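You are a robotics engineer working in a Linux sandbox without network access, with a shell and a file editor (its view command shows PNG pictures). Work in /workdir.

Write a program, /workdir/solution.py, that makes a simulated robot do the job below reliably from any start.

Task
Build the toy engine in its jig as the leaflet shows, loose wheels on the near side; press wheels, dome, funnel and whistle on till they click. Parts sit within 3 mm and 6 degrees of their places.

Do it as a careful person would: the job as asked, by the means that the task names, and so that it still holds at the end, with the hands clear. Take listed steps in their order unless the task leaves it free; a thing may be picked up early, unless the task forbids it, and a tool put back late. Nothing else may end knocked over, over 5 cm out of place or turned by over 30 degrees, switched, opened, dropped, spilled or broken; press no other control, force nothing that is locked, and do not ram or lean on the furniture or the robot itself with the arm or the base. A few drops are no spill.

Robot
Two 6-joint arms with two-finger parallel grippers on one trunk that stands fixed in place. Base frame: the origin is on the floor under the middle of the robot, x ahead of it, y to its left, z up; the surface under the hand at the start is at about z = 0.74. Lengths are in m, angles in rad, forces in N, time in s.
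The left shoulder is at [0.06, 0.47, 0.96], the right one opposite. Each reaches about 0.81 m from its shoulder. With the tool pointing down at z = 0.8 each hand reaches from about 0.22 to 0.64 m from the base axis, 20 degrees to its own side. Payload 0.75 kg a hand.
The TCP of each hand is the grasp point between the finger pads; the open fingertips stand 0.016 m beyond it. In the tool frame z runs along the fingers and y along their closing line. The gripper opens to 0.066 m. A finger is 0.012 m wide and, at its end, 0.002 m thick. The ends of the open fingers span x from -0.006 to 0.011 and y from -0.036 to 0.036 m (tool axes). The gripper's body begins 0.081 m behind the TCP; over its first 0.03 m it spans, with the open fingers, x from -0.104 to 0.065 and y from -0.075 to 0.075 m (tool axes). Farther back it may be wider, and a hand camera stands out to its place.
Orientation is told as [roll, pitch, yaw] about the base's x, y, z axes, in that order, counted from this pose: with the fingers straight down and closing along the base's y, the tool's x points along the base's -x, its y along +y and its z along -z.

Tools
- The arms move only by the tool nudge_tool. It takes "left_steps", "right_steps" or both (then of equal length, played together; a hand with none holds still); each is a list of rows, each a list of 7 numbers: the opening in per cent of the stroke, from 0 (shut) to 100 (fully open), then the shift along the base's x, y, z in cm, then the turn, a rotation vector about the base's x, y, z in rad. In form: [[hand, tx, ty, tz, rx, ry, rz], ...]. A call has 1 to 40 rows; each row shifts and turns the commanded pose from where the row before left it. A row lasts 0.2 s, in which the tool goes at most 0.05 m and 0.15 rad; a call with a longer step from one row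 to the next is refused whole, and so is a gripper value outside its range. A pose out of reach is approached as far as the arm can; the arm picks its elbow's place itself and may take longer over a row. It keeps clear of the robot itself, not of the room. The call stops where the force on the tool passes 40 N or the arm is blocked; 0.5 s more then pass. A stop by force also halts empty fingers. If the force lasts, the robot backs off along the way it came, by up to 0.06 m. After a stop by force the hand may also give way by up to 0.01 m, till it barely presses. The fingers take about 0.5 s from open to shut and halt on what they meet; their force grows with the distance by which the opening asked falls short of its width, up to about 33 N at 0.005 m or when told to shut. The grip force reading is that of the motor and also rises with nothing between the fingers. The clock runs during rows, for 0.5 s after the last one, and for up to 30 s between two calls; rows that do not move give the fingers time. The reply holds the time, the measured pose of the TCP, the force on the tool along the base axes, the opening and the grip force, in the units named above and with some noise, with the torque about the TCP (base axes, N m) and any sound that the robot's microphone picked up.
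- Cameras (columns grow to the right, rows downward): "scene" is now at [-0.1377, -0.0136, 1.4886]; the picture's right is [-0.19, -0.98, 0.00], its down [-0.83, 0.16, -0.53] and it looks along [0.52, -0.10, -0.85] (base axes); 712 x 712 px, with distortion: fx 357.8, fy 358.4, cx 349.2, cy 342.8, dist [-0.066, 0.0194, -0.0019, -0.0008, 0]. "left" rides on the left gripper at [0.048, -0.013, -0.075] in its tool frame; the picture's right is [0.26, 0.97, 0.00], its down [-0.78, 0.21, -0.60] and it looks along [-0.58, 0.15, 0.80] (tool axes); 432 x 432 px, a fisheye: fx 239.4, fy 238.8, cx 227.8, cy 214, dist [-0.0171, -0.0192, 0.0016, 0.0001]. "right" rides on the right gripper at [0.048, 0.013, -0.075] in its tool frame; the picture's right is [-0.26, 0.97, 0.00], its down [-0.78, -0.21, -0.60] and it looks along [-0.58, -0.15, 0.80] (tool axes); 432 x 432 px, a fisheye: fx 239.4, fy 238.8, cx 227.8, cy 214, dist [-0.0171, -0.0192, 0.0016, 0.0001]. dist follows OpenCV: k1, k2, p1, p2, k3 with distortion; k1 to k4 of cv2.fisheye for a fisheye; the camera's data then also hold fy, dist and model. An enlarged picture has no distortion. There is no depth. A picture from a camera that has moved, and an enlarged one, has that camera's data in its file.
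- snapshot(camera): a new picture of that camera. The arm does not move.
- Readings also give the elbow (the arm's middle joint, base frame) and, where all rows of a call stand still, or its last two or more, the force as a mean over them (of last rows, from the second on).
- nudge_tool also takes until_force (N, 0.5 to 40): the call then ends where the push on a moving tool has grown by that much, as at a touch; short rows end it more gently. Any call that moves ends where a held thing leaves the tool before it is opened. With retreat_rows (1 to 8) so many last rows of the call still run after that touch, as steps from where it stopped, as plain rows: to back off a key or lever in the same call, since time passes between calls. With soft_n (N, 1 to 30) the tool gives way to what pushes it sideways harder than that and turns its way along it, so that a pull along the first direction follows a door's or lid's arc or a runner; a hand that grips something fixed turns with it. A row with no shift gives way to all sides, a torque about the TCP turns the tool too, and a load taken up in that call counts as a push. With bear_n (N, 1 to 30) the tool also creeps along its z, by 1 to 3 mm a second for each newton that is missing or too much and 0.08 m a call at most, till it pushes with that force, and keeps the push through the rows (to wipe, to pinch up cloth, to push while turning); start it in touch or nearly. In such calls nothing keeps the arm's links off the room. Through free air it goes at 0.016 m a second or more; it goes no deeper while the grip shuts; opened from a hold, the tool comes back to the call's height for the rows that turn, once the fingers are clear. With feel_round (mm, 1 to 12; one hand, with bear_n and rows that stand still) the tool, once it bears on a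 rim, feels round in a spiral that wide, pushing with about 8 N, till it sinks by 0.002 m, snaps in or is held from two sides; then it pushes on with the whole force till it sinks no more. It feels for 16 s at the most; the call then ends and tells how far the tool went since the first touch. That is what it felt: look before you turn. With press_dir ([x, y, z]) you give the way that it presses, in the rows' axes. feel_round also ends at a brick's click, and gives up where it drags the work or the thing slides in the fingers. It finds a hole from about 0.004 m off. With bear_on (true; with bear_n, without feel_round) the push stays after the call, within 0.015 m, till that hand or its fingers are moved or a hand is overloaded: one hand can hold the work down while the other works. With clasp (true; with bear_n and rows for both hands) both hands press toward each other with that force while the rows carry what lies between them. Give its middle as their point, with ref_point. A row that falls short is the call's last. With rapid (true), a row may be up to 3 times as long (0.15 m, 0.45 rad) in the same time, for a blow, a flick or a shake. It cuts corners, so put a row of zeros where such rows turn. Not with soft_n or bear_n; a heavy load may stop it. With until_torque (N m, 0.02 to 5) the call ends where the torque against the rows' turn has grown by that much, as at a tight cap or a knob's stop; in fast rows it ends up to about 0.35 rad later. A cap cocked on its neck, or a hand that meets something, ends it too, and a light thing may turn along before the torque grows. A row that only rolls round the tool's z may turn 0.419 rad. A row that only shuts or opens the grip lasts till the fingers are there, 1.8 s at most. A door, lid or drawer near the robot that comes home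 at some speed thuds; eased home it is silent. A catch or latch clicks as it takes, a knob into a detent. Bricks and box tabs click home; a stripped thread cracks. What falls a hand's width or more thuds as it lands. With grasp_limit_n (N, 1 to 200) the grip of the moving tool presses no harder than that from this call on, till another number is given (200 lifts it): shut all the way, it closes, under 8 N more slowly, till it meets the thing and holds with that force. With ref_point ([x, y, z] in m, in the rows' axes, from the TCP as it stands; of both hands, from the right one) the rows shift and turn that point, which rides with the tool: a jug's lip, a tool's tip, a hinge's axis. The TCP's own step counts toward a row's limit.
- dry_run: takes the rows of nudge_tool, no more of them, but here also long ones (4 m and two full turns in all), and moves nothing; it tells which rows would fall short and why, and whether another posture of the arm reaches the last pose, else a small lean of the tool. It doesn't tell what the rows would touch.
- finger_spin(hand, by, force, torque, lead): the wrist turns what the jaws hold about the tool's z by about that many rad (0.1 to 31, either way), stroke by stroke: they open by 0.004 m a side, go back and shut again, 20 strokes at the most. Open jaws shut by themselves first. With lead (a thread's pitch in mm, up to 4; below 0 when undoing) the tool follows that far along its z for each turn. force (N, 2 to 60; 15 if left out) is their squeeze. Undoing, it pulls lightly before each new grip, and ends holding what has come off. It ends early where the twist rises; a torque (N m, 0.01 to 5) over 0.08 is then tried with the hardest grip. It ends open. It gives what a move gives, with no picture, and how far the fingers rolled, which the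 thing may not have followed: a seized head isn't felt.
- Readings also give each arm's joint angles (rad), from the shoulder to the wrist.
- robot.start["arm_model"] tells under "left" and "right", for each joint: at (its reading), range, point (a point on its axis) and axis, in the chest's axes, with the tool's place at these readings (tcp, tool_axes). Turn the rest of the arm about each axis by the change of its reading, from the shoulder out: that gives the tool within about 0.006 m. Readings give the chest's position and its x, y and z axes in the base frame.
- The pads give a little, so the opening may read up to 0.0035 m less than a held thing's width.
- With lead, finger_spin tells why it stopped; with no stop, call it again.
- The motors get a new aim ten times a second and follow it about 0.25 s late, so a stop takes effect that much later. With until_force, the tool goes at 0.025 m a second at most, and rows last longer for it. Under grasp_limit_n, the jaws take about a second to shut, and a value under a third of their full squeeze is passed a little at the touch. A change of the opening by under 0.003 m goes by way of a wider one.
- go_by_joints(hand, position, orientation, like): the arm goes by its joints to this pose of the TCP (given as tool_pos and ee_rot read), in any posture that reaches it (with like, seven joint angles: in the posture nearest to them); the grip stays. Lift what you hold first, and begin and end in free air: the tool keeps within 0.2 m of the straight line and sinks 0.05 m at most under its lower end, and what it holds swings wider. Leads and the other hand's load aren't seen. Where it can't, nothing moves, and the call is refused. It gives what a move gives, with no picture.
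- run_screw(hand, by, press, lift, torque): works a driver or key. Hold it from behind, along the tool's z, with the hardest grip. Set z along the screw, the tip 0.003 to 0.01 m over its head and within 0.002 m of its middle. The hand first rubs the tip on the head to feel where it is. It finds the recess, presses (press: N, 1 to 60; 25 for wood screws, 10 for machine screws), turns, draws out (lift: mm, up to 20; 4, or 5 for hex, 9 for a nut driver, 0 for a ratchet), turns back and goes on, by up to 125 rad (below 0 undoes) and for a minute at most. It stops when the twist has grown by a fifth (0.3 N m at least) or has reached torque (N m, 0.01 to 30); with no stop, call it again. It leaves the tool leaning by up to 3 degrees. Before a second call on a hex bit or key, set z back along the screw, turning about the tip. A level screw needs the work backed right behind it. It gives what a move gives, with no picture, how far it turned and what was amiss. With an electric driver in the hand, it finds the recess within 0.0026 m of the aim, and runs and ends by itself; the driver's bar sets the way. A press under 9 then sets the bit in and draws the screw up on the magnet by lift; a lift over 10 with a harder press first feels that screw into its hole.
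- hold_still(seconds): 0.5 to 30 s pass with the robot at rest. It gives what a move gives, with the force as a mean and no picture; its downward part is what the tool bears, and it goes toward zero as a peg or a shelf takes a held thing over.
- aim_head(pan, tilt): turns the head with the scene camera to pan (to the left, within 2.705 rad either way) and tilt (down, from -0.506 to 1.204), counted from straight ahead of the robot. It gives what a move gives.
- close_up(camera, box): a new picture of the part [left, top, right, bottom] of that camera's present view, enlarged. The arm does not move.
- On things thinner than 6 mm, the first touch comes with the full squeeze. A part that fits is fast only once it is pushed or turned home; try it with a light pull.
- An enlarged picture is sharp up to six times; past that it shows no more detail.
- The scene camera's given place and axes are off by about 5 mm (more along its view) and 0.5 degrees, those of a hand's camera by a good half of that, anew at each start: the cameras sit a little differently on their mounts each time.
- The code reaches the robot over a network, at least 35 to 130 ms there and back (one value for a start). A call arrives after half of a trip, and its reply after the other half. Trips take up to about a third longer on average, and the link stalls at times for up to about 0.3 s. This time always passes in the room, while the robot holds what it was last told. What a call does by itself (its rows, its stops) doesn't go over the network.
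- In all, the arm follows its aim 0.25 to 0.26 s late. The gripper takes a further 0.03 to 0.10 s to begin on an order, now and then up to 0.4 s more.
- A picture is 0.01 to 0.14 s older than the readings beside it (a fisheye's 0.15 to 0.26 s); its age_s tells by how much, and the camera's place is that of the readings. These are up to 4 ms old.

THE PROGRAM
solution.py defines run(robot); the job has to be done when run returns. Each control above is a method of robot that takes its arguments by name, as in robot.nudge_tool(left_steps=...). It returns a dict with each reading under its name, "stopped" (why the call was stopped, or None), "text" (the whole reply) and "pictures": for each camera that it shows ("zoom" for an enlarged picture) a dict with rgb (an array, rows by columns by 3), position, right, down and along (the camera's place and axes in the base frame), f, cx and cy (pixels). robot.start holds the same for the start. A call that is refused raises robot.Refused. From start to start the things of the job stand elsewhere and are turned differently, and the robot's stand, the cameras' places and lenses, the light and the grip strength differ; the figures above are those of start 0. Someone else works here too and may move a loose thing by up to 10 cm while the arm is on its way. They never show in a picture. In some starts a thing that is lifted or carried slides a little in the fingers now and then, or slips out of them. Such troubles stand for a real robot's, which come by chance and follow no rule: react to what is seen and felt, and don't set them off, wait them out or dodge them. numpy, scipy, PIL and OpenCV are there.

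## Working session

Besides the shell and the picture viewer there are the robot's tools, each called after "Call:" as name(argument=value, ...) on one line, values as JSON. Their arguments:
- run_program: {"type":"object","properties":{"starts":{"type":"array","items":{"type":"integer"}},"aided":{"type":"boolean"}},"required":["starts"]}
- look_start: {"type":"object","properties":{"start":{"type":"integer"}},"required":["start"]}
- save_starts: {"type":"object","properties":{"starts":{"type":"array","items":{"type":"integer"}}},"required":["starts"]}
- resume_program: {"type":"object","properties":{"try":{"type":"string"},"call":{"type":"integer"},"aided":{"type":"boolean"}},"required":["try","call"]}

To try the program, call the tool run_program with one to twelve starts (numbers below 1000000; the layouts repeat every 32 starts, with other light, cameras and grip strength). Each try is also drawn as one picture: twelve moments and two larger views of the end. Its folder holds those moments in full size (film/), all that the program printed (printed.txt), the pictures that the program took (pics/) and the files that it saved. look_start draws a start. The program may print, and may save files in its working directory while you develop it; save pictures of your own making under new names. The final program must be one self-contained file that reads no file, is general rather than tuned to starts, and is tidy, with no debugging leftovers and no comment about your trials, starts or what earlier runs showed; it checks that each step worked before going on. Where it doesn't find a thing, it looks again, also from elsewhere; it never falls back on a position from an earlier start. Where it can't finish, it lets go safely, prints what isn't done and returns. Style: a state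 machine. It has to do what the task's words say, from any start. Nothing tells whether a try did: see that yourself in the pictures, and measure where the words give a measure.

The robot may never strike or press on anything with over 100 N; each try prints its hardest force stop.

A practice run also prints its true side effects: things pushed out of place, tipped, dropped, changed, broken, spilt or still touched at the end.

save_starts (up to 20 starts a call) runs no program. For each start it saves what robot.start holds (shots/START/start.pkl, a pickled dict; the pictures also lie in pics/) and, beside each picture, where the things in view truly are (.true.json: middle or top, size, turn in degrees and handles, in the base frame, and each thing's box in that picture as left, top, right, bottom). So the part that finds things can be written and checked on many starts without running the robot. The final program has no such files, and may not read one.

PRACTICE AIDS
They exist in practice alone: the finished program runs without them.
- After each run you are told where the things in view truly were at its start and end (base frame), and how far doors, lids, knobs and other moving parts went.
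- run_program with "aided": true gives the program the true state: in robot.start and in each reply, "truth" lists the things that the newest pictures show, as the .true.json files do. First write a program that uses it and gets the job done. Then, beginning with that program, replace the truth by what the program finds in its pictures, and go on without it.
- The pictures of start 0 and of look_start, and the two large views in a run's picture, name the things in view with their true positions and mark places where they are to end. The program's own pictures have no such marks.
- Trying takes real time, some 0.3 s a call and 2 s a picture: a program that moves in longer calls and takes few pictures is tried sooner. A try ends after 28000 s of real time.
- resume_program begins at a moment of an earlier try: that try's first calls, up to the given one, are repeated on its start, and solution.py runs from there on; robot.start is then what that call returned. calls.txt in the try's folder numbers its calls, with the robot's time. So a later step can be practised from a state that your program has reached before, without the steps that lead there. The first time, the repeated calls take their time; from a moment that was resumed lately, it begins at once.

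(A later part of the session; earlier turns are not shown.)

```bash
cd /workdir && cat src/c_parts.py src/d_vision.py
```

```text
# ----------------------------------------------------------------------------- the engine's parts

TABLE = 0.74
SLOTS = (52, 0, -52)
AXLE_HEIGHT = 33


def jig_shape():
    """The jig with the chassis in it. The engine runs along y, with the tall peg at the plus end."""
    outline = [(-119, 22), (119, 22), (119, 38), (102, 38), (102, 58)]
    for y in SLOTS:
        outline += [(y + 8, 58), (y + 8, 39), (y + 5.5, 39), (y + 5.5, 28),
                    (y - 5.5, 28), (y - 5.5, 39), (y - 8, 39), (y - 8, 58)]
    shape = Shape().prism(outline + [(-102, 58), (-102, 38), (-119, 38)], (-20, 20), solid=False)
    shape.slab((-20, 20), (-119, 119), (0, 22)).box((-20, 20), (-119, 119), (22, 28))
    for lower, upper in (((-119, -57.5), (-102, -60)), ((-46.5, -5.5), (-44, -8)),
                         ((5.5, 46.5), (8, 44)), ((57.5, 119), (60, 102))):
        shape.box((-20, 20), lower, (27, 38)).box((-20, 20), upper, (37, 58))
    for y, top in ((78, 154), (26, 97.6), (-26, 122.2), (-78, 122.2)):
        shape.lathe([(5, 57), (5, top - 2.2), (3.5, top)], (0, y))
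    for end in (1, -1):
        shape.lathe([(3.9, 37), (3.9, 51), (2.6, 53)], (0, end * 110.5))
        shape.slab((-30.1, 30.1), sorted((end * 120, end * 150)), (0, 31)).mark(circle(2.9, 31.3, (0, end * 135.3)), Z)
        for side in (1, -1):
            shape.slab(sorted((side * 21, side * 30.1)), sorted((end * 95, end * 119)), (0, 31))
    return shape


def drum_shape(length, holes):
    """A lying cylinder, flat at the top and the bottom."""
    angles = np.linspace(-1, 1, 9) * np.arcsin(22 / 25)
    side = 25 * np.c_[np.cos(angles), np.sin(angles)]
    return Shape().prism(np.r_[side, -side] + (0, 22), (-length / 2, length / 2)).holes(5.5, holes, 0, 44)


def cab_shape():
    shape = Shape().slab((-26, 26), (-26, 26), (0, 66), corner=2).holes(5.5, [(0, 0)], 0, 66)
    window = circle(11.2, 26, (0, 46.5))[:, [2, 0, 1]]
    for quarter in range(4):
        turn = rot(Z * quarter * np.pi / 2)
        shape.mark(window @ turn.T, turn @ X)
    return shape


def wheel_shape():
    return Shape().lathe([(20, 0), (22, 2), (22, 10), (20, 12)])


WHEEL_FACE = Shape().holes(9.5, [(0, 0)], 0, 12).holes(5.2, [(0, 0)], 0, 12)


class Grip:
    """Where the pads can close on a part, in mm: on a point that the fingertips pass by depth.

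    A band of two heights in place of the point's z lets the fingertips go down to the band's far end."""

    def __init__(self, point, closing, width, depth, cost=0.0):
        self.across, self.band = np.array(point[:2]) * MM, np.atleast_1d(point[2]) * MM
        self.closing, self.width, self.depth, self.cost = closing, width * MM, depth * MM, cost

    def point(self, lean):
        below = self.depth * abs(np.cos(lean)) + 5.5 * MM * abs(np.sin(lean))
        if len(self.band) == 1 or abs(np.cos(lean)) < 0.3:
            return np.r_[self.across, self.band.mean()]
        return np.r_[self.across, self.band[0] + below if np.cos(lean) > 0 else self.band[1] - below]


class Kind:
    """A kind of part, as it stands upright on the origin.

    turns: in how many turns about z it looks the same (0 for round parts); flips: whether also upside down.
    sides: the directions that can point down once it has fallen over."""

    def __init__(self, name, pieces, turns, flips, grips, sides):
        self.name, self.pieces, self.round, self.flips, self.grips = name, pieces, turns == 0, flips, grips
        self.colour = pieces[0][1]
        self.corners = np.concatenate([corners for shape, _ in pieces for corners in shape.corners])
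        self.height = self.corners[:, 2].max()
        self.middle = Z * self.height / 2
        self.turns = turns or 24
        self.symmetries = np.array([pose(rotation=rot(Z * 2 * np.pi * k / self.turns)) for k in range(self.turns)])
        if flips:
            self.symmetries = np.r_[self.symmetries, self.symmetries @ pose(Z * self.height, rot(X * np.pi))]
        self.rests = [np.eye(4)] + [self.resting(pose(rotation=rot(turn_between(unit(side + 1e-6 * X), -Z)))) for side in sides]

    def resting(self, place):
        """The same turn, with the middle above the origin and the lowest point on it."""
        return shifted(place, -np.r_[apply(place, self.middle)[:2], apply(place, self.corners)[:, 2].min()])

    def bodies(self, place):
        return [Body(shape, place, colour) for shape, colour in self.pieces]


AXLE = Kind("axle", [(wheel_shape(), "red"),
                     (Shape().lathe([(5, 11), (5, 54), (4, 54.01), (4, 65), (3, 66)], pieces=[(0, 1), (2, 4)]), "wood")],
            0, False, [Grip((0, 0, 65), Y, 8, 4), Grip((0, 0, 40), Y, 10, 5)], [X + 0.32 * Z])
WHEEL = Kind("wheel", [(wheel_shape().holes(9.5, [(0, 0)], 0, 12).holes(5, [(0, 0)], 0, 12), "red")],
             0, False, [Grip((0, 0, (2.5, 9.5)), Y, 44, 4)], [X, Z])
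KEEPER = Kind("keeper", [(Shape().slab((-7.4, 7.4), (-19.8, 19.8), (0, 18.8), corner=0.6, bevel=0.6), "walnut")], 2, True,
              [Grip((0, 0, (11, 19)), Y, 39.6, 2), Grip((0, 0, 10), Y, 39.6, 3), Grip((0, 0, 10), X, 14.8, 3)]
              + [Grip((0, y, (11, 19)), X, 14.8, 2, abs(y) / 40) for y in (0, 12, -12)], [X, Y])
BEAM = Kind("buffer beam", [(Shape().slab((-8, 8), (-29, 29), (0, 19.6), corner=1.5).holes(4.4, [(0, 0)], 0, 19.6), "yellow")], 2, True,
            [Grip((0, 0, 10), Y, 58, 3)] + [Grip((0, y, 10), X, 16, 2, abs(y) / 25) for y in (0, 26, -26)], [X, Y])
PLATE = Kind("footplate", [(Shape().slab((-120, 120), (-29, 29), (0, 10), corner=3)
                            .holes(5.5, [(x, 0) for x in (-78, -26, 26, 78)], 0, 10), "walnut")], 2, True,
             [Grip((x, 0, (2, 8)), Y, 58, 3, (x / 40) ** 2) for x in (0, 20, -20, 40, -40, 65, -65, 95, -95)], [Y])
BOILER = Kind("boiler", [(drum_shape(102, [(-26, 0), (26, 0)]), "green")], 2, True,
              [Grip((x, 0, 22), Y, 50, 8, (x / 45) ** 2) for x in (0, 20, -20, 38, -38)], [X, Y])
SMOKEBOX = Kind("smokebox", [(drum_shape(52, [(0, 0)]), "black")], 2, True, [Grip((0, 0, 22), Y, 50, 8), Grip((0, 0, 26), X, 52, 3)], [X, Y])
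CAB = Kind("cab", [(cab_shape(), "blue")], 4, False, [Grip((0, 0, z), Y, 52, 3) for z in (33, 52)], [X, Z])
ROOF = Kind("roof", [(Shape().lathe([(29, 0), (29, 6), (12, 10)]).holes(5.5, [(0, 0)], 0, 10), "white")],
            0, False, [Grip((0, 0, (1.6, 7)), Y, 58, 3)], [X, Z])
WHISTLE = Kind("whistle", [(Shape().lathe([(9.8, 0), (9.8, 13), (5, 15), (5, 19), (7.5, 21), (7.5, 22), (3, 27)],
                                          pieces=[(0, 2), (3, 6)]), "red")],
               0, False, [Grip((0, 0, (2.5, 12)), Y, 19.6, 4)], [X])
DOME = Kind("dome", [(Shape().lathe([(14, 0), (14, 12), (13.2, 15.5), (11.6, 18.7), (9.2, 21.4), (5, 23.4), (1, 24)]), "yellow")],
            0, False, [Grip((0, 0, (2.5, 13)), Y, 28, 4)], [X, Z])
FUNNEL = Kind("funnel", [(Shape().lathe([(11.5, 0), (11.2, 11), (10, 24), (16.8, 38), (16.8, 42)], pieces=[(0, 2), (2, 4)]), "black")],
              0, False, [Grip((0, 0, 39), Y, 33.6, 5), Grip((0, 0, (3, 14)), Y, 23, 4)], [X - 0.14 * Z, Z])
CAPS = (DOME, FUNNEL, WHISTLE)


class Step:
    """One part's place in the jig's frame, in mm, with its turn in quarters.

    catches: how far from that place it meets a peg or a rim on its way in. It keeps aside
    by so much on that way, and it is let go short of its place."""

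    def __init__(self, kind, position, turn, catches, aside=0 * X, short=0):
        self.kind, self.place, self.aside = kind, pose(np.array(position) * MM, rot(turn * np.pi / 2)), aside * MM
        self.catches, self.short, self.entry = np.array(catches) * MM, short * MM, -X if kind is WHEEL else Z
        self.y = self.place[1, 3]

    def __str__(self):
        return f"the {self.kind.name} at {self.y / MM:+.0f} mm"


STEPS = ([Step(AXLE, (32, y, AXLE_HEIGHT), -Y, [47, 11], aside=2.5 * X) for y in SLOTS]
         + [Step(WHEEL, (-22, y, AXLE_HEIGHT), -Y, [12]) for y in sorted(SLOTS, key=abs)]
         + [Step(KEEPER, (0, y, 39), Z, [19], short=9.5) for y in SLOTS]
         + [Step(BEAM, (0, y, 38), Z, [20, 15], aside=0.8 * np.sign(y) * Y) for y in (110.5, -110.5)]
         + [Step(PLATE, (0, 0, 58), Z, [96, 64.2, 39.6]), Step(BOILER, (0, 0, 68), Z, [54.2, 29.6]),
            Step(SMOKEBOX, (0, -78, 68), Z, [54.2, 44]), Step(CAB, (0, 78, 68), Z, [86, 44]), Step(ROOF, (0, 78, 134), Z, [20]),
            Step(DOME, (0, -26, 112), Z, [10.2]), Step(FUNNEL, (0, -78, 112), Z, [10.2]), Step(WHISTLE, (0, 78, 144), Z, [10])])


def last_step(kind):
    return [step for step in STEPS if step.kind is kind][-1]


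JIG = jig_shape()
LEAFLET = Shape().loft([np.array([(lean, -210, z), (back, -210, z), (back, 210, z), (lean, 210, z)])
                        for lean, back, z in ((0, 170, 0), (160, 170, 255))])
APRON = Shape().box((-160, 60), (-110, 110), (0, 30))
STAND = Shape().box((-400, 185), (-700, 700), (600, 840))


# ----------------------------------------------------------------------------- the hand's shape

FULL_GAP = 0.066
PAD_MIDDLE, FINGERTIP = 3.4 * MM, 15.5 * MM
PADS = np.array([PAD_MIDDLE, 0, FINGERTIP])


def finger_shape(side):
    """One finger, with the end of its pad at y = 0. The pads lean together toward the tips."""
    levels = [(-74, -22, 18, 8, 31), (-50, -27, 29, 6.5, 30), (-30, -18.7, 17.4, 4.84, 22.2), (15.5, -1.6, 8.5, 0, 1.45)]
    rings = [np.array([(x0, side * y0, z), (x1, side * y0, z), (x1, side * y1, z), (x0, side * y1, z)])[::side]
             for z, x0, x1, y0, y1 in levels]
    shape = Shape().loft(rings[2:])
    shape.keep_edges(shape.ends[:, :, 2].max(1) > 0)
    return shape.solid(rings[1:3]).solid(rings[:2])


def palm_shape():
    """The rail, the two camera housings and the wrist."""
    shape = Shape().box((-24, 22), (-75, 75), (-103, -73)).box((20, 66), (-25, 25), (-94, -72))
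    shape.solid([(x, y, z) for y in (-23, 23) for x, z in ((-20, -100), (-63, -112), (-103, -95), (-113, -118), (-74, -138), (-20, -138))])
    return shape.box((-24, 24), (-34, 34), (-230, -100))


FINGERS = {side: finger_shape(side) for side in (1, -1)}
PALM = palm_shape()


def finger_bodies(tool, gap):
    return [Body(shape, tool @ pose(Y * side * gap / 2), "black", margin=0.9 * MM) for side, shape in FINGERS.items()]


# ----------------------------------------------------------------------------- pictures

# The colours of each material from shade to glare, in a picture whose mat has the colour MAT.
MAT = np.array([100.0, 110.0, 106.0])
PALETTE = {
    "mat": [(46, 52, 48), (62, 70, 65), (82, 90, 86), (94, 107, 106), (110, 117, 112), (111, 126, 126), (132, 146, 144)],
    "wood": [(84, 62, 36), (120, 94, 60), (131, 114, 86), (173, 143, 108), (165, 150, 122), (206, 193, 167), (235, 225, 205)],
    "walnut": [(28, 16, 6), (46, 26, 5), (86, 55, 28), (95, 67, 46), (104, 80, 66), (139, 125, 124), (185, 182, 188)],
    "red": [(60, 10, 3), (96, 18, 5), (173, 52, 36), (163, 67, 59), (170, 100, 96)],
    "yellow": [(80, 62, 4), (133, 108, 3), (198, 166, 27), (206, 176, 66), (179, 161, 86)],
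    "green": [(6, 36, 10), (14, 59, 15), (30, 90, 42), (66, 130, 83), (114, 162, 136)],
    "blue": [(2, 26, 64), (16, 52, 93), (43, 99, 176), (102, 139, 202), (74, 96, 125)],
    "white": [(156, 164, 170), (175, 195, 207), (210, 213, 218), (235, 244, 251)],
    "black": [(6, 9, 10), (16, 14, 9), (21, 18, 25), (41, 37, 41), (49, 48, 55), (83, 87, 97), (120, 124, 138)],
}
COLOURS = list(PALETTE)


def tone(rgb):
    """Colour coordinates in which shade counts for little."""
    total = rgb.sum(-1) + 45
    return np.stack([(rgb[..., 0] - rgb[..., 1]) / total, (rgb[..., 1] - rgb[..., 2]) / total,
                     0.075 * np.log(total)], -1).astype(np.float32)


def colour_table():
    """The chance of each material for every colour on a grid of 64 levels a channel."""
    levels = np.arange(64) ** 2 / 11.0
    colours = np.stack(np.meshgrid(levels, levels, levels, indexing="ij"), -1).reshape(-1, 3)
    gaps = np.stack([cKDTree(tone(np.concatenate([np.linspace(a, b, 12) for a, b in zip(ramp, ramp[1:])]))).query(tone(colours))[0]
                     for ramp in PALETTE.values()])
    weights = np.exp((gaps.min(0) - gaps) / (0.004 + 1.0 / (colours.sum(1) + 45)))
    return (weights / weights.sum(0)).astype(np.float32)


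COLOUR_TABLE = colour_table()


class View:
    """A picture with its lens and the pose at which its camera is believed to be."""

    def __init__(self, picture):
        left, _, right = np.linalg.svd(np.c_[picture["right"], picture["down"], picture["along"]])
        self.pose = self.given = pose(picture["position"], left @ right)
        self.image = cv2.GaussianBlur(np.asarray(picture["rgb"], np.float32), (0, 0), 0.7)
        self.size = np.array(self.image.shape[1::-1])
        self.focal = np.array([picture["f"], picture.get("fy", picture["f"])])
        self.centre = np.array([picture["cx"], picture["cy"]])
        self.fisheye = picture.get("model") == "fisheye"
        self.dist = np.asarray(picture.get("dist", np.zeros(5)), float)
        self.mat, self.codes, self.chances, self.fingers = MAT, None, {}, []

    def ride(self, arm):
        """Takes the camera's pose, and the fingers in front of it, from an arm."""
        self.pose, self.fingers = arm.calibration.camera(arm.hand, arm.q)[0], finger_bodies(arm.tool, arm.gap)

    @property
    def eye(self):
        return self.pose[:3, 3]

    def project(self, points):
        x, y, z = np.moveaxis((np.asarray(points) - self.eye) @ self.pose[:3, :3], -1, 0)
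        k = self.dist
        if self.fisheye:
            across = np.maximum(np.hypot(x, y), 1e-9)
            angle = np.arctan2(across, z)
            scale = angle * np.polyval([k[3], k[2], k[1], k[0], 1], np.minimum(angle, 1.5) ** 2) / across
            return np.stack([x * scale, y * scale], -1) * self.focal + self.centre
        a, b = x / np.maximum(z, 1e-3), y / np.maximum(z, 1e-3)
        r2 = a * a + b * b
        scale = 1 + k[0] * r2 + k[1] * r2 * r2
        return np.stack([a * scale + 2 * k[2] * a * b + k[3] * (r2 + 2 * a * a),
                         b * scale + k[2] * (r2 + 2 * b * b) + 2 * k[3] * a * b], -1) * self.focal + self.centre

    def shows(self, pixels, margin=4):
        inside = ((pixels > margin) & (pixels < self.size - 1 - margin)).all(-1)
        if self.fisheye:
            inside &= np.linalg.norm(pixels - self.centre, axis=-1) < 0.93 * self.focal[0]
        return inside

    def balance(self, points, guess=None):
        """Takes the colour of the mat from points that mostly lie on it."""
        pixels = self.project(points)
        colours = sample(self.image, pixels[self.shows(pixels)])
        colours = colours[colours.sum(1) > 90]
        if guess is not None and len(colours):
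            colours = colours[np.linalg.norm((tone(colours) - tone(guess)) * (1, 1, 0.6), axis=1) < 0.05]
        self.mat = np.median(colours, 0) if len(colours) > 30 else MAT if guess is None else guess
        self.codes, self.chances = None, {}

    def chance(self, colour, blur=0.0):
        """For each pixel, the chance that it shows this material."""
        if self.codes is None:
            levels = np.sqrt(self.image * (11 * MAT / self.mat).astype(np.float32)).round().clip(0, 63).astype(np.int32)
            self.codes = (levels[..., 0] * 64 + levels[..., 1]) * 64 + levels[..., 2]
        if (colour, blur) not in self.chances:
            self.chances[colour, blur] = (cv2.GaussianBlur(self.chance(colour), (0, 0), blur) if blur
                                          else COLOUR_TABLE[COLOURS.index(colour)][self.codes])
        return self.chances[colour, blur]


def sample(image, pixels):
    """Reads an image between its pixels."""
    count = int(np.prod(pixels.shape[:-1]))
    flat = np.zeros((-(-max(count, 1) // 1024) * 1024, 2), np.float32)
    flat[:count] = pixels.reshape(-1, 2)
    values = cv2.remap(image, flat.reshape(-1, 1024, 2), None, cv2.INTER_LINEAR, borderMode=cv2.BORDER_REPLICATE)
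    return values.reshape((-1,) + image.shape[2:])[:count].reshape(pixels.shape[:-1] + image.shape[2:])


class Outline:
    """The points on the edges of some bodies that a view should show."""

    def __init__(self, view, bodies, hiders, moved, spacing=4.0):
        self.view = view
        eye = apply(inv(moved), view.eye)
        points, tangents, outward, rim, colours = (np.concatenate(column) for column in
                                                   zip(*(self.trace(body, eye, moved, spacing) for body in bodies)))
        keep = view.shows(view.project(apply(moved, points)))
        for body in bodies:
            keep[keep] = ~body.hides(eye, points[keep])
        for body in hiders:
            keep[keep] = ~body.hides(view.eye, apply(moved, points[keep]), skin=0.1 * MM - body.margin)
        points, tangents, outward, rim, colours = (column[keep] for column in (points, tangents, outward, rim, colours))
        beside = points + outward * (2.5 / view.focal[0]) * np.linalg.norm(points - eye, axis=1, keepdims=True)
        beyond = eye + unit(beside - eye) * 1.5
        for body, start, ends in [(b, eye, beyond) for b in bodies] + [(b, view.eye, apply(moved, beyond)) for b in hiders]:
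            alike = rim & (colours == COLOURS.index(body.colour))
            if alike.any():
                rim[alike] = ~body.hides(start, ends[alike], skin=0)
        self.points, self.tangents, self.outward, self.rim, self.colours = points, tangents, outward, rim, colours

    def trace(self, body, eye, moved, spacing):
        """Points, directions and outward sides of the body's edges; rims are where it ends in the picture."""
        shape, turn = body.shape, body.pose[:3, :3]
        sight = apply(inv(body.pose), eye) - shape.ends.mean(1)
        facing = np.einsum("ekj,ej->ek", shape.normals, sight) > 0
        rim = (facing[:, 0] != facing[:, 1]) & (shape.kinds != VALLEY)
        edges = np.flatnonzero(rim | (facing.all(1) & (shape.kinds != SMOOTH)))
        ends = apply(body.pose, shape.ends[edges])
        lengths = np.linalg.norm(np.diff(self.view.project(apply(moved, ends)), axis=1)[:, 0], axis=1)
        total = np.r_[0, np.cumsum(np.minimum(lengths, 600))]
        marks = np.arange(spacing / 2, total[-1], spacing)
        which = np.searchsorted(total, marks) - 1
        share = ((marks - total[which]) / np.diff(total)[which])[:, None]
        points = ends[which, 0] * (1 - share) + ends[which, 1] * share
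        tangents = unit(ends[which, 1] - ends[which, 0])
        outward = unit(np.cross(tangents, eye - points))
        outward *= np.where((outward * (shape.normals[edges[which]].sum(1) @ turn.T)).sum(1) < 0, -1, 1)[:, None]
        return points, tangents, outward, rim[edges[which]], np.full(len(points), COLOURS.index(body.colour))

    def linearise(self, moved, pivot, spread):
        """Pixels, outward normals, and how the pixels move with each column of the spread."""
        points, turn = apply(moved, self.points), moved[:3, :3]
        pixels = self.view.project(points)
        slopes = np.stack([self.view.project(points + 1e-5 * axis) - pixels for axis in (X, Y, Z)], -1) / 1e-5
        along = unit(np.einsum("nij,nj->ni", slopes, self.tangents @ turn.T))
        normals = np.c_[along[:, 1], -along[:, 0]]
        normals *= np.sign(np.einsum("ni,nij,nj->n", normals, slopes, self.outward @ turn.T))[:, None]
        speeds = spread[:3].T[None] + np.cross(spread[3:].T[None], (points - apply(moved, pivot))[:, None])
        return pixels, normals, np.einsum("nij,nkj->nik", slopes, speeds)

    def own_colour(self, pixels, blur=0.0, among=slice(None)):
        """The chance, at some pixels for each point, of that point's own material."""
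        colours, out = self.colours[among], np.zeros(pixels.shape[:-1], np.float32)
        for colour in np.unique(colours):
            out[colours == colour] = sample(self.view.chance(COLOURS[colour], blur), pixels[colours == colour])
        return out

    def contrast(self, pixels, normals, blur, among):
        """How well the two sides of each point differ: by its material on a rim, else by any colour."""
        inner, outer = pixels - normals * (1.5 + blur), pixels + normals * (1.5 + blur)
        if self.rim[among].all():
            return self.own_colour(inner, blur, among) - self.own_colour(outer, blur, among)
        step = np.linalg.norm(sample(self.view.image, pixels - normals * 1.2) - sample(self.view.image, pixels + normals * 1.2), axis=-1)
        return step / (step + 12)

    def edges(self, pixels, normals, reach):
        """Where edges of the picture cross each normal, and how well each suits the point."""
        steps = np.arange(-reach - 3, reach + 3.1, 0.5)
        line = pixels[:, None] + normals[:, None] * steps[:, None]
        along = np.c_[-normals[:, 1], normals[:, 0]][:, None] * 1.5
        values = sum(sample(self.view.image, line + k * along) for k in (-1, 0, 1)) * (MAT / self.view.mat / 3)
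        slope = np.linalg.norm(values[:, 6:-4] - values[:, 4:-6], axis=2)
        before, here, after = slope[:, :-2], slope[:, 1:-1], slope[:, 2:]
        peak = (here > before) & (here >= after) & (here > 2.5)
        offsets = steps[6:-6] + np.where(peak, 0.25 * (before - after) / np.minimum(before - 2 * here + after, -1e-6), 0)
        own = self.own_colour(line)
        inside, outside = np.maximum(own[:, :-12], own[:, 3:-9]), np.minimum(own[:, 12:], own[:, 9:-3])
        suits = np.where(self.rim[:, None], 0.1 + 0.9 * (0.25 + 0.75 * inside) * (1 - outside),
                         0.1 + 0.4 * np.maximum(inside, outside))
        return offsets, np.where(peak, here / (here + 8), 0) * suits


class Match:
    """The rigid motion that lays the outlines of some bodies onto what the views show.

    The columns of spread are the likely motions about the pivot, one standard deviation each.
    Rims lead the match, unless it is plain: then all edges count, as for wood in front of wood."""

    def __init__(self, views, bodies, hiders, pivot, spread, plain=False):
        self.views, self.bodies, self.hiders, self.plain = views, bodies, hiders, plain
        self.pivot, self.spread = np.asarray(pivot, float), spread
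        self.amounts = np.zeros(spread.shape[1])
        self.information = np.eye(spread.shape[1])
        self.score, self.count = 0.0, 0
        outlines = self.outlines()
        if sum(self.leading(outline).sum() for outline in outlines) >= 8:
            if self.search(outlines):
                outlines = self.outlines()
            self.refine(outlines, 7, (1.5, 1.2) if plain else (3.0, 2.5, 2.0, 1.5))
            self.refine(self.outlines(), 4, (1.5, 1.2, 1.0, 0.8, 0.8))

    @property
    def motion(self):
        return motion(self.spread @ self.amounts, self.pivot)

    @property
    def covariance(self):
        return self.spread @ np.linalg.inv(self.information) @ self.spread.T

    def outlines(self):
        return [Outline(view, self.bodies, self.hiders, self.motion, 2.0 if self.plain else 4.0) for view in self.views]

    def leading(self, outline):
        return outline.rim | self.plain

    def search(self, outlines):
        """Tries many motions against the blurred colours, narrowing in on the best."""
        random, size = np.random.default_rng(0), len(self.amounts)
        doubt, searched = np.eye(size), False
        for _ in range(9):
            parts = []
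            for outline in outlines:
                rims = np.flatnonzero(self.leading(outline))
                rims = rims[::len(rims) // 160 + 1]
                parts.append([outline, rims] + [column[rims] for column in outline.linearise(self.motion, self.pivot, self.spread)])
            width = np.median(np.concatenate([np.linalg.norm(part[4] @ doubt, axis=(1, 2)) for part in parts]))
            if width < (0.8 if self.plain else 2.0):
                break
            blur = float(2 ** np.clip(np.floor(np.log2(width / 3)), 0, 3))
            tries = random.standard_normal((900, size)) @ doubt.T * 1.2
            merit = -0.004 * ((self.amounts + tries) ** 2).sum(1)
            for outline, rims, pixels, normals, speeds in parts:
                contrast = outline.contrast(pixels[:, None] + np.einsum("nik,tk->nti", speeds, tries), normals[:, None], blur, rims)
                merit += contrast.sum(0) / sum(len(part[1]) for part in parts)
            best = tries[np.argsort(-merit)[:25]]
            centre = best[:8].mean(0)
            doubt = np.linalg.cholesky((best - centre).T @ (best - centre) / len(best) + 0.04 * doubt @ doubt.T)
            self.amounts, searched = self.amounts + centre, True
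        return searched

    def refine(self, outlines, reach, widths):
        """Draws the outline to the nearest suitable edges, with a narrowing tolerance in pixels."""
        rows = []
        for outline in outlines:
            pixels, normals, speeds = outline.linearise(self.motion, self.pivot, self.spread)
            rows.append((np.einsum("ni,nik->nk", normals, speeds), *outline.edges(pixels, normals, reach), self.leading(outline)))
        slopes, offsets, strengths, rim = (np.concatenate(column) for column in zip(*rows))
        if not rim.any():
            return
        start = self.amounts
        for width in widths:
            misses = offsets - (slopes @ (self.amounts - start))[:, None]
            pulls = strengths * np.exp(-0.5 * (misses / width) ** 2)
            total = pulls.sum(1)
            weights = total / (total + 0.12) * np.where(rim, 1, 0.6)
            trust = weights / (0.5 * width) ** 2 / max(1, weights.sum() / 60)
            self.information = slopes.T @ (slopes * trust[:, None]) + np.eye(len(start))
            pull = slopes.T @ (trust * (pulls * misses).sum(1) / (total + 1e-9)) - self.amounts
            self.amounts = self.amounts + np.linalg.solve(self.information, pull)
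        found = (strengths * np.exp(-0.5 * (misses / 1.2) ** 2)).max(1)
        self.score, self.count = float(np.minimum(found[rim] / 0.35, 1).mean()), int(rim.sum())


def spread_of(shift, turn):
    """Likely motions from standard deviations along and about the axes; zero rules a motion out."""
    sizes = np.r_[np.broadcast_to(shift, 3), np.broadcast_to(turn, 3)]
    return np.diag(sizes)[:, sizes > 0]
```

```bash
cd /workdir && cat dev/mk.py dev/dbg.py dev/x2.py dev/x3.py dev/rev.py dev/ed.py dev/log.sh dev/sum.sh; nproc
```

```text
"""mk.py [halt] [keep] [stop=N] [resume=run/call] [x=file]"""
import sys,glob
a=dict((x.split('=',1)+[''])[:2] for x in sys.argv[1:])
s=''.join(open(f).read() for f in sorted(glob.glob('/workdir/src/*.py')))
if 'clean' not in a:
    s+='\nKEEP=%r\n'%('keep' in a)+open('/workdir/dev/dbg.py').read()
    if 'halt' in a: s+='HALT[0]=%s\n'%(a['halt'] or 1)
    if 'trace' in a: s+='TRACE[0]=True\n'
    if 'stop' in a: s+=f'STOP[0]=lambda job,name: name=="choose" and job.world.next_step is not None and STEPS.index(job.world.next_step)>={a["stop"]} and ({a["stop"]}<6 or not job.world.unsecured())\n'
    if 'resume' in a: r,c=a['resume'].split('/'); s+=f'RESUME[0]="/workdir/runs/{r}/s{int(c):04d}.pkl"\n'
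    for x in a.get('x','').split(',') if 'x' in a else (): s+=open('/workdir/dev/'+x).read()
open('/workdir/solution.py','w').write(s.rstrip('\n')+'\n'); compile(s,'solution.py','exec'); print(len(s.splitlines()),'lines')

import pickle,time,sys,traceback,os,io
from PIL import Image
np.set_printoptions(precision=2,suppress=True,linewidth=200)
_out=open('o.txt','w'); _n=[0]; _J=[None]; _calls=[0]; _t0=time.time()
def P(*a): print('%4.0f'%(_J[0].link.readings.get('clock',0) if _J[0] else 0),*a,file=_out,flush=True)
def mm(v): return np.round(np.asarray(v)*1e3,1)
_vi=View.__init__
def _view(self,p): _vi(self,p); self.rgb=np.asarray(p['rgb']); self.picture=p; _n[0]+=1; self.number=_n[0]
View.__init__=_view
_mi=Match.__init__; _last=[None]; _all=[]
def _match(self,views,bodies,hiders,pivot,spread,plain=False):
    _mi(self,views,bodies,hiders,pivot,spread,plain); v=views[0]; _last[0]=self; _all.append(self.score)
    if v.fingers or bodies[0].colour!='white' and len(views)==1 and spread.shape[1] in (3,5) and abs(spread[2]).max()>0:
        o=Outline(v,bodies,hiders,self.motion); v.drawn=getattr(v,'drawn',[])+[(v.project(apply(self.motion,o.points)),o.rim,self.score)]
        s=648/v.rgb.shape[1]; im=cv2.resize(v.rgb,None,fx=s,fy=s,interpolation=cv2.INTER_CUBIC)
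        for k,(uv,rim,sc) in enumerate(v.drawn[-4:]):
            col=[(0,255,0),(255,0,255),(0,255,255),(255,255,0)][k%4]
            for u,w in uv: cv2.circle(im,(int(((u+.5)*s-.5)*16),int(((w+.5)*s-.5)*16)),11,col,-1,cv2.LINE_AA,4)
            cv2.putText(im,'%.2f'%sc,(5,60+20*k),0,.6,col,2)
        Image.fromarray(im).save('v%03d.jpg'%v.number,quality=85)
Match.__init__=_match
def wrapm(cls,name,after):
    f=getattr(cls,name)
    def g(self,*a,**k):
        pre=after.__defaults__[0](self,*a,**k) if after.__defaults__ else None
        r=f(self,*a,**k); after(self,r,a,k,*([pre] if after.__defaults__ else [])); return r
    setattr(cls,name,g)
def sc(): m=_last[0]; return 'v%d %.2f/%d'%(m.views[0].number,m.score,m.count)
wrapm(Eyes,'sight_engine',lambda s,r,a,k: P('  engine',sc(),'none' if r is None else mm(apply(r,s.world.jig[:3,3]+Z*.07)-s.world.jig[:3,3]-Z*.07)))
wrapm(Eyes,'locate',lambda s,r,a,k,pre=lambda s,v,t,*a,**k:t.pose: P('  locate',a[1].kind.name,sc(),r,mm(difference(a[1].pose,pre))))
wrapm(Eyes,'sight_held',lambda s,r,a,k,pre=lambda s,v,l:(l.taken,len(_all)): P('  held v%d'%a[0].number,' '.join('%.2f'%m for m in _all[pre[1]:]),'n',_last[0].count,r,'SLID' if a[1].taken is not pre[0] else '',mm(difference(inv(a[1].hold),inv(pre[0]))),'gap',mm(a[1].arm.gap)))
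wrapm(Eyes,'sight_axle',lambda s,r,a,k: P('  axle',sc(),r,'tip',mm(apply(inv(s.world.jig)@a[1].pose,Z*.066)),'tilt %.1f'%np.degrees(np.arcsin(a[1].pose[2,2]))))
wrapm(Eyes,'sight_through_wheel',lambda s,r,a,k: P('  bore',sc(),r,'tip in wheel',mm(apply(inv(a[0].place)@a[1].pose,Z*.066)),'in jig',mm(apply(inv(s.world.jig)@a[1].pose,Z*.066))))
wrapm(Eyes,'search',lambda s,r,a,k: P('  search v%d'%a[0].number,[(t.kind.name,mm(t.middle).round()) for t in r]))
wrapm(Eyes,'survey',lambda s,r,a,k: (P('  survey missing',[x.name for x in s.world.missing()],'fallen',[(t.kind.name,mm(t.middle).round()) for t in s.world.loose_things() if not t.upright]),
   os.path.exists('world.pkl') or pickle.dump((s.world.jig,s.world.leaflet,[(t.kind.name,t.pose) for t in s.world.things]),open('world.pkl','wb'))))
wrapm(Arm,'advance',lambda s,r,a,k,pre=lambda *a:_calls[0]: _calls[0]>pre and P('  adv',r,'n',_calls[0]-pre,'end',mm(a[3]),'miss',mm(s.miss(a[0],a[1])),'lag',mm(s.tool[:3,3]-s.calibration.tool(s.hand,s.goal)[:3,3])))
wrapm(Arm,'settle',lambda s,r,a,k,pre=lambda *a,**k:_calls[0]: P('  settle n',_calls[0]-pre,mm(s.miss(a[0],a[2]))))
wrapm(Arm,'bear',lambda s,r,a,k,pre=lambda s,f,p:apply(s.tool,p): norm(a[0])>0 and P('  bear',a[0],'moved',mm(apply(s.tool,a[1])-pre),'F',s.link.readings[s.hand+'_force']))
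wrapm(Arm,'set_gap',lambda s,r,a,k: P('  gap',mm(a[0]),'->',mm(s.gap)))
_lc=Link.call
def _call(self,control,**a):
    try: r=_lc(self,control,**a)
    finally: _calls[0]+=1
    if KEEP:
        rec=dict(r,pictures={c:dict(p,rgb=cv2.imencode('.png',np.asarray(p['rgb']))[1]) for c,p in (r.get('pictures') or {}).items()}); rec.pop('arm_model',0)
        with open('replies.pkl','ab') as f: pickle.dump((_calls[0],control,rec),f)
    extra=[l for l in r['text'].splitlines() if not l.startswith(('clock','left_','right_','chest','head','left joints allow','right joints allow'))]
    if control not in ('snapshot','close_up') and extra: P('  #%d'%_calls[0],control,' | '.join(extra)[:260])
    return r
Link.call=_call
_shared={}
def _refs():
    d={('kind',k.name):k for k in {s.kind for s in STEPS}}; d.update({('step',i):s for i,s in enumerate(STEPS)}); return d
class _Pk(pickle.Pickler):
    def persistent_id(s,o):
        if o is s.robot: return 'robot'
        if isinstance(o,Kind): return ('kind',o.name)
        if isinstance(o,Step): return ('step',STEPS.index(o))
        if isinstance(o,type) and globals().get(o.__name__) is o and o.__module__==Job.__module__: return ('class',o.__name__)
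def save(job,state):
    keep={k:job.link.readings.pop(k) for k in ('pictures','truth','arm_model') if k in job.link.readings}
    with open('s%04d.pkl'%_calls[0],'wb') as f: p=_Pk(f); p.robot=job.link.robot; p.dump((job,state,_calls[0],_n[0]))
    job.link.readings.update(keep)
def restore(robot,path):
    u=type('U',(pickle.Unpickler,),dict(persistent_load=lambda s,k: robot if k=='robot' else globals()[k[1]] if k[0]=='class' else _refs()[tuple(k)]))(open(path,'rb'))
    job,state,_calls[0],_n[0]=u.load(); job.link.readings.update(robot.start); _J[0]=job; return job,state
def lean(c): return round(np.degrees(np.arccos(-c.tool[2,2])))
def true(job,name='',near=None):
    t=job.link.readings.get('truth',[]); t=t.get('things',[]) if isinstance(t,dict) else t
    return [(x['name'][-8:],x['centre'],x.get('tilt'),x.get('yaw')) for x in t if name in x['name'] and (near is None or norm(np.array(x['centre'])-near)<.05)]
_base=[0]; STOP=[lambda job,name:False]; HALT=[False]
class Halt(Exception): pass
def _state(name):
    f=getattr(Job,name)
    def g(self):
        _J[0]=self
        if name in ('choose','fit','press','recover','pick'): save(self,name)
        if STOP[0](self,name) or HALT[0] and name=='recover' and sum(self.setbacks.values())>=_base[0]+HALT[0]: raise Halt()
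        P(name.upper(),'call',_calls[0],'real %.0f'%(time.time()-_t0)) if name!='choose' else 0
        t=time.time()
        try: r=f(self)
        except Trouble as e: P('TROUBLE',e); raise
        if name=='choose' and r==self.pick:
            p=self.plan; P(f'PLAN s{_calls[0]} [{self.world.next_step}] {p.thing.kind.name} at {mm(p.thing.middle[:2]).round()} {p.pick.arm.hand} lean {lean(p.pick)}>{lean(p.put)} w {mm(p.pick.grasp.width)} cost {p.pick.cost:.1f}+{p.put.cost:.1f}','FIT' if p.step else 'RAKE' if p.raked else f'to {mm(p.put.place[:2,3]).round()}','%.0fs'%(time.time()-t))
        return r
    setattr(Job,name,g)
for _s in [k for k,v in vars(Job).items() if callable(v) and v.__code__.co_argcount==1 and k not in('unpressed','unfinished')]: _state(_s)
RESUME=[None]
def run(robot):
    try:
        if RESUME[0]: job,state=restore(robot,RESUME[0]); state=getattr(job,state); _base[0]=sum(job.setbacks.values())
        else: job=Job(robot); state=job.start
        job.run(state)
    except Halt: P('HALT')
    except Exception: P(traceback.format_exc()); print('CRASH')
    P('END calls',_calls[0],'views',_n[0],'real %.0f'%(time.time()-_t0),'cpu %.0f'%time.process_time())
TRACE=[False]
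def _tr(s,r,a,k):
    if TRACE[0] and k:
        J=inv(_J[0].world.jig); t=s.tool; g=s.calibration.tool(s.hand,s.goal); am=s.calibration.tool(s.hand,s.aim+sag_and_friction(s.hand,s.goal)[0])
        print('      f%d'%_calls[0],'pads',mm(apply(J@t,PADS)),'lag',mm(apply(t,PADS)-apply(g,PADS)),'dq',mm(s.q-s.goal).round(),'sides',s.sides.astype(int),'F',s.link.readings[s.hand+'_force'],'gap',mm(s.gap),file=_out,flush=True)
wrapm(Arm,'follow',_tr)
wrapm(Hands,'poke',lambda s,r,a,k: P('  poke',a[0].step,s.out.hand,round(np.degrees(np.arccos(-s.out.tool[2,2]))),None if r is None else mm(r)))
wrapm(Eyes,'review',lambda s,r,a,k: P('  review: unsecured',[str(t.step) for t in s.world.unsecured()]))
W=[None]
def TW():
    j=_J[0]; p=apply(j.world.jig,(0,W[0].step.y,.033)); out=[]
    for name,dx in (('axle',0),('loose',-.028)):
        t=[x for x in j.link.readings['truth'] if name in x['name'] and norm(np.array(x['centre'])-p-(dx,0,0))<.025]
        out+=[(round((x['centre'][0]-p[0])*1e3),round(x['centre'][2]*1e3),x['tilt']) for x in t]
    return out
def tips(a):
    J=inv(_J[0].world.jig)@a.tool; t=[apply(J,(PAD_MIDDLE,s*a.gap/2,FINGERTIP)) for s in (1,-1)]; t.sort(key=lambda v:-v[0]); return mm(np.r_[t[0][::2],t[1][::2]])
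_p=Hands.pinch
def pinch(s,w,*a):
    W[0]=w
    try: _p(s,w,*a); P('PINCH',a,w.step,w.home,TW())
    finally: W[0]=None
Hands.pinch=pinch
wrapm(Arm,'bear',lambda s,r,a,k: W[0] and P('T',a[0].round(),tips(s),TW()))
wrapm(Arm,'set_gap',lambda s,r,a,k: W[0] and P('T gap',mm(s.gap),tips(s),TW()))
wrapm(Arm,'settle',lambda s,r,a,k: W[0] and P('T set',tips(s),TW()))
def TT(s,thing):
    t=[x for x in s.link.readings['truth'] if thing.kind.name.split()[-1] in x['name'] and ('loose' in x['name'])==(thing.kind is WHEEL) and ('roof' in x['name'])==(thing.kind is ROOF)]
    p=apply(s.world.jig@thing.step.place,thing.kind.middle); t.sort(key=lambda x:norm(np.array(x['centre'])-p))
    return [(mm(np.array(x['centre'])-p).round(),x['tilt'],x.get('yaw')) for x in t[:1]]
wrapm(Hands,'inspect',lambda s,r,a,k,pre=lambda s,t: P('TRUE',t.step,TT(s,t)): 0)
_pf=Hands.push_flush
def push_flush(s,a):
    W[0]=a
    try: P('T before flush',TW()); _pf(s,a); P('T after flush',TW())
    finally: W[0]=None
Hands.push_flush=push_flush
def AX():
    j=_J[0]; p=apply(j.world.jig,(0,j.plan.step.y,.033)); t=[x for x in j.link.readings['truth'] if 'axle' in x['name'] and abs(x['centre'][1]-p[1])<.03]
    if not t: return (0,0,0)
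    x=min(t,key=lambda x:norm(np.array(x['centre'])[:2]-p[:2]-(.02,0))); return (round(x['centre'][0]*1e3),round(x['centre'][2]*1e3),x['tilt'])
_ra=Hands.rest_axle; REPS=3
def rest_axle(s,level):
    arm=s.load.arm; rnd=np.random.default_rng(_calls[0]); lag=lambda: mm(apply(s.calibration.tool(s.hand,arm.goal) if 0 else arm.calibration.tool(arm.hand,arm.goal),PADS)-apply(arm.tool,PADS))
    place=level@inv(s.load.hold)
    for k in range(REPS+1):
        pad=lambda: mm(apply(arm.tool,PADS)-apply(level,PADS))
        c=_calls[0]; _ra(s,level); log=[arm.hand[0],_calls[0]-c,pad(),'lag',lag(),AX()]
        if k==REPS: P('RELEASE',*log); return
        arm.bear(s.along(-3*X),PADS); log+=[AX()]; p0=pad()
        arm.set_gap(.022); b=AX(); P('RELEASE',*log,'>',b,'jump',(pad()-p0).round(1))
        if b[2]<78: s.way_out=arm.tool@BACK; s.load=None; s.world.things.remove(_J[0].plan.thing); raise Trouble('fell')
        t=shifted(level,s.along(X*(.02*np.radians(90-b[2]))+Z*(.05*np.radians(90-b[2])))); t=motion(np.r_[0,0,0,s.along(Y)*(90-b[2])*DEG],apply(t,PADS))@t; arm.glide(shifted(t,Z*.004)); arm.settle(t,tolerance(.7,.6,.5,.02),PADS,3); arm.set_gap(0)
        arm.glide(shifted(level,Z*.005+s.along(X*.0025))); place=s.look(place)[1]
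        level=place@s.load.hold
        arm.settle(shifted(level,Z*.003+s.along(X*.0025)),tolerance(.7,.6,.7,.02),PADS,3)
Hands.rest_axle=rest_axle
exec(open('/workdir/dev/lib.py').read())
M=[]; _mi=Match.__init__
def _m(s,*a,**k): _mi(s,*a,**k); M.append('%.2f/%d'%(s.score,s.count)+'(%.1f)'%np.abs(s.amounts).max())
Match.__init__=_m
for run,call,placed in (('042_start15',225,3),('042_start15',560,6),('042_start5',469,6),('042_start13',143,2),('042_start13',489,6),('042_start9',227,3),('042_start4',103,1),('042_start7',492,7),('042_start7',531,9)):
    w=World(); w.jig=pickle.load(open(f'/workdir/runs/{run}/world.pkl','rb'))[0]
    ns=names_of(run); sc=[i for i,n in enumerate(ns) if n.endswith('scene') and i+6<len(ns) and ns[i+6].endswith('zoom') and ns[i+1].endswith('zoom') and ns[i+3].endswith('zoom')]
    i=min(sc,key=lambda i:abs(int(ns[i][:-6])-call*1.07)); whole=View(load(run,ns[i])); whole.balance(w.mat_points()); p=load(run,ns[i+4]); v=View(p); v.balance(w.mat_points(),whole.mat)
    w.things=[Thing(s.kind,w.jig@s.place,s) for s in STEPS[:placed]]; e=Eyes(None,w); out=[]
    for t in w.unsecured():
        if t.kind is AXLE and w.in_line(WHEEL,t.step): continue
        M.clear(); r=e.sight_seated(v,t); out.append(t.kind.name[0]+'%+d'%(t.step.y/MM)+' '+'+'.join(M)+('' if r else ' NO'))
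        if not r: w.things.remove(t)
    print(run[4:],'; '.join(out))
def sub(path,old,new,count=1):
    p='/workdir/src/'+[f for f in __import__('os').listdir('/workdir/src') if f.startswith(path)][0] if '/' not in path else path
    s=open(p).read()
    assert s.count(old)>=1,('missing',path,old[:60])
    assert count!=1 or s.count(old)==1,('ambiguous',path,old[:60])
    open(p,'w').write(s.replace(old,new))
def method(path,name,new,indent=4):
    """replaces (or with new='' removes) a def"""
    import re,os
    p='/workdir/src/'+[f for f in os.listdir('/workdir/src') if f.startswith(path)][0]
    s=open(p).read(); pad=' '*indent
    m=list(re.finditer(r'^%sdef %s\(.*\n(?:(?:%s .*)?\n)*'%(pad,name,pad),s,flags=re.M)); assert len(m)==1,(name,len(m)); m=m[0]
    tail='\n'*(len(m.group())-len(m.group().rstrip('\n')))
    open(p,'w').write(s[:m.start()]+(new.strip('\n')+tail if new else '')+s[m.end():])
#!/bin/bash
# log.sh run [from-pattern] : compact log
grep -v '^      f' /workdir/runs/$1/o.txt | awk -v pat="${2:-PLAN}" '$0~pat{p=1} p' | sed 's/  */ /g; s/\[ /[/g' | cut -c1-${3:-170}
#!/bin/bash
for d in /workdir/runs/$1_start*; do echo "== $(basename $d): $(grep -c 'INSPECT' $d/o.txt) fits; $(grep 'END' $d/o.txt | sed 's/  */ /g')"; grep -E 'TROUBLE|Traceback|Error|engine is built' $d/o.txt | sed 's/  */ /g' | cut -c1-200 | head -${2:-8}; done
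2
```

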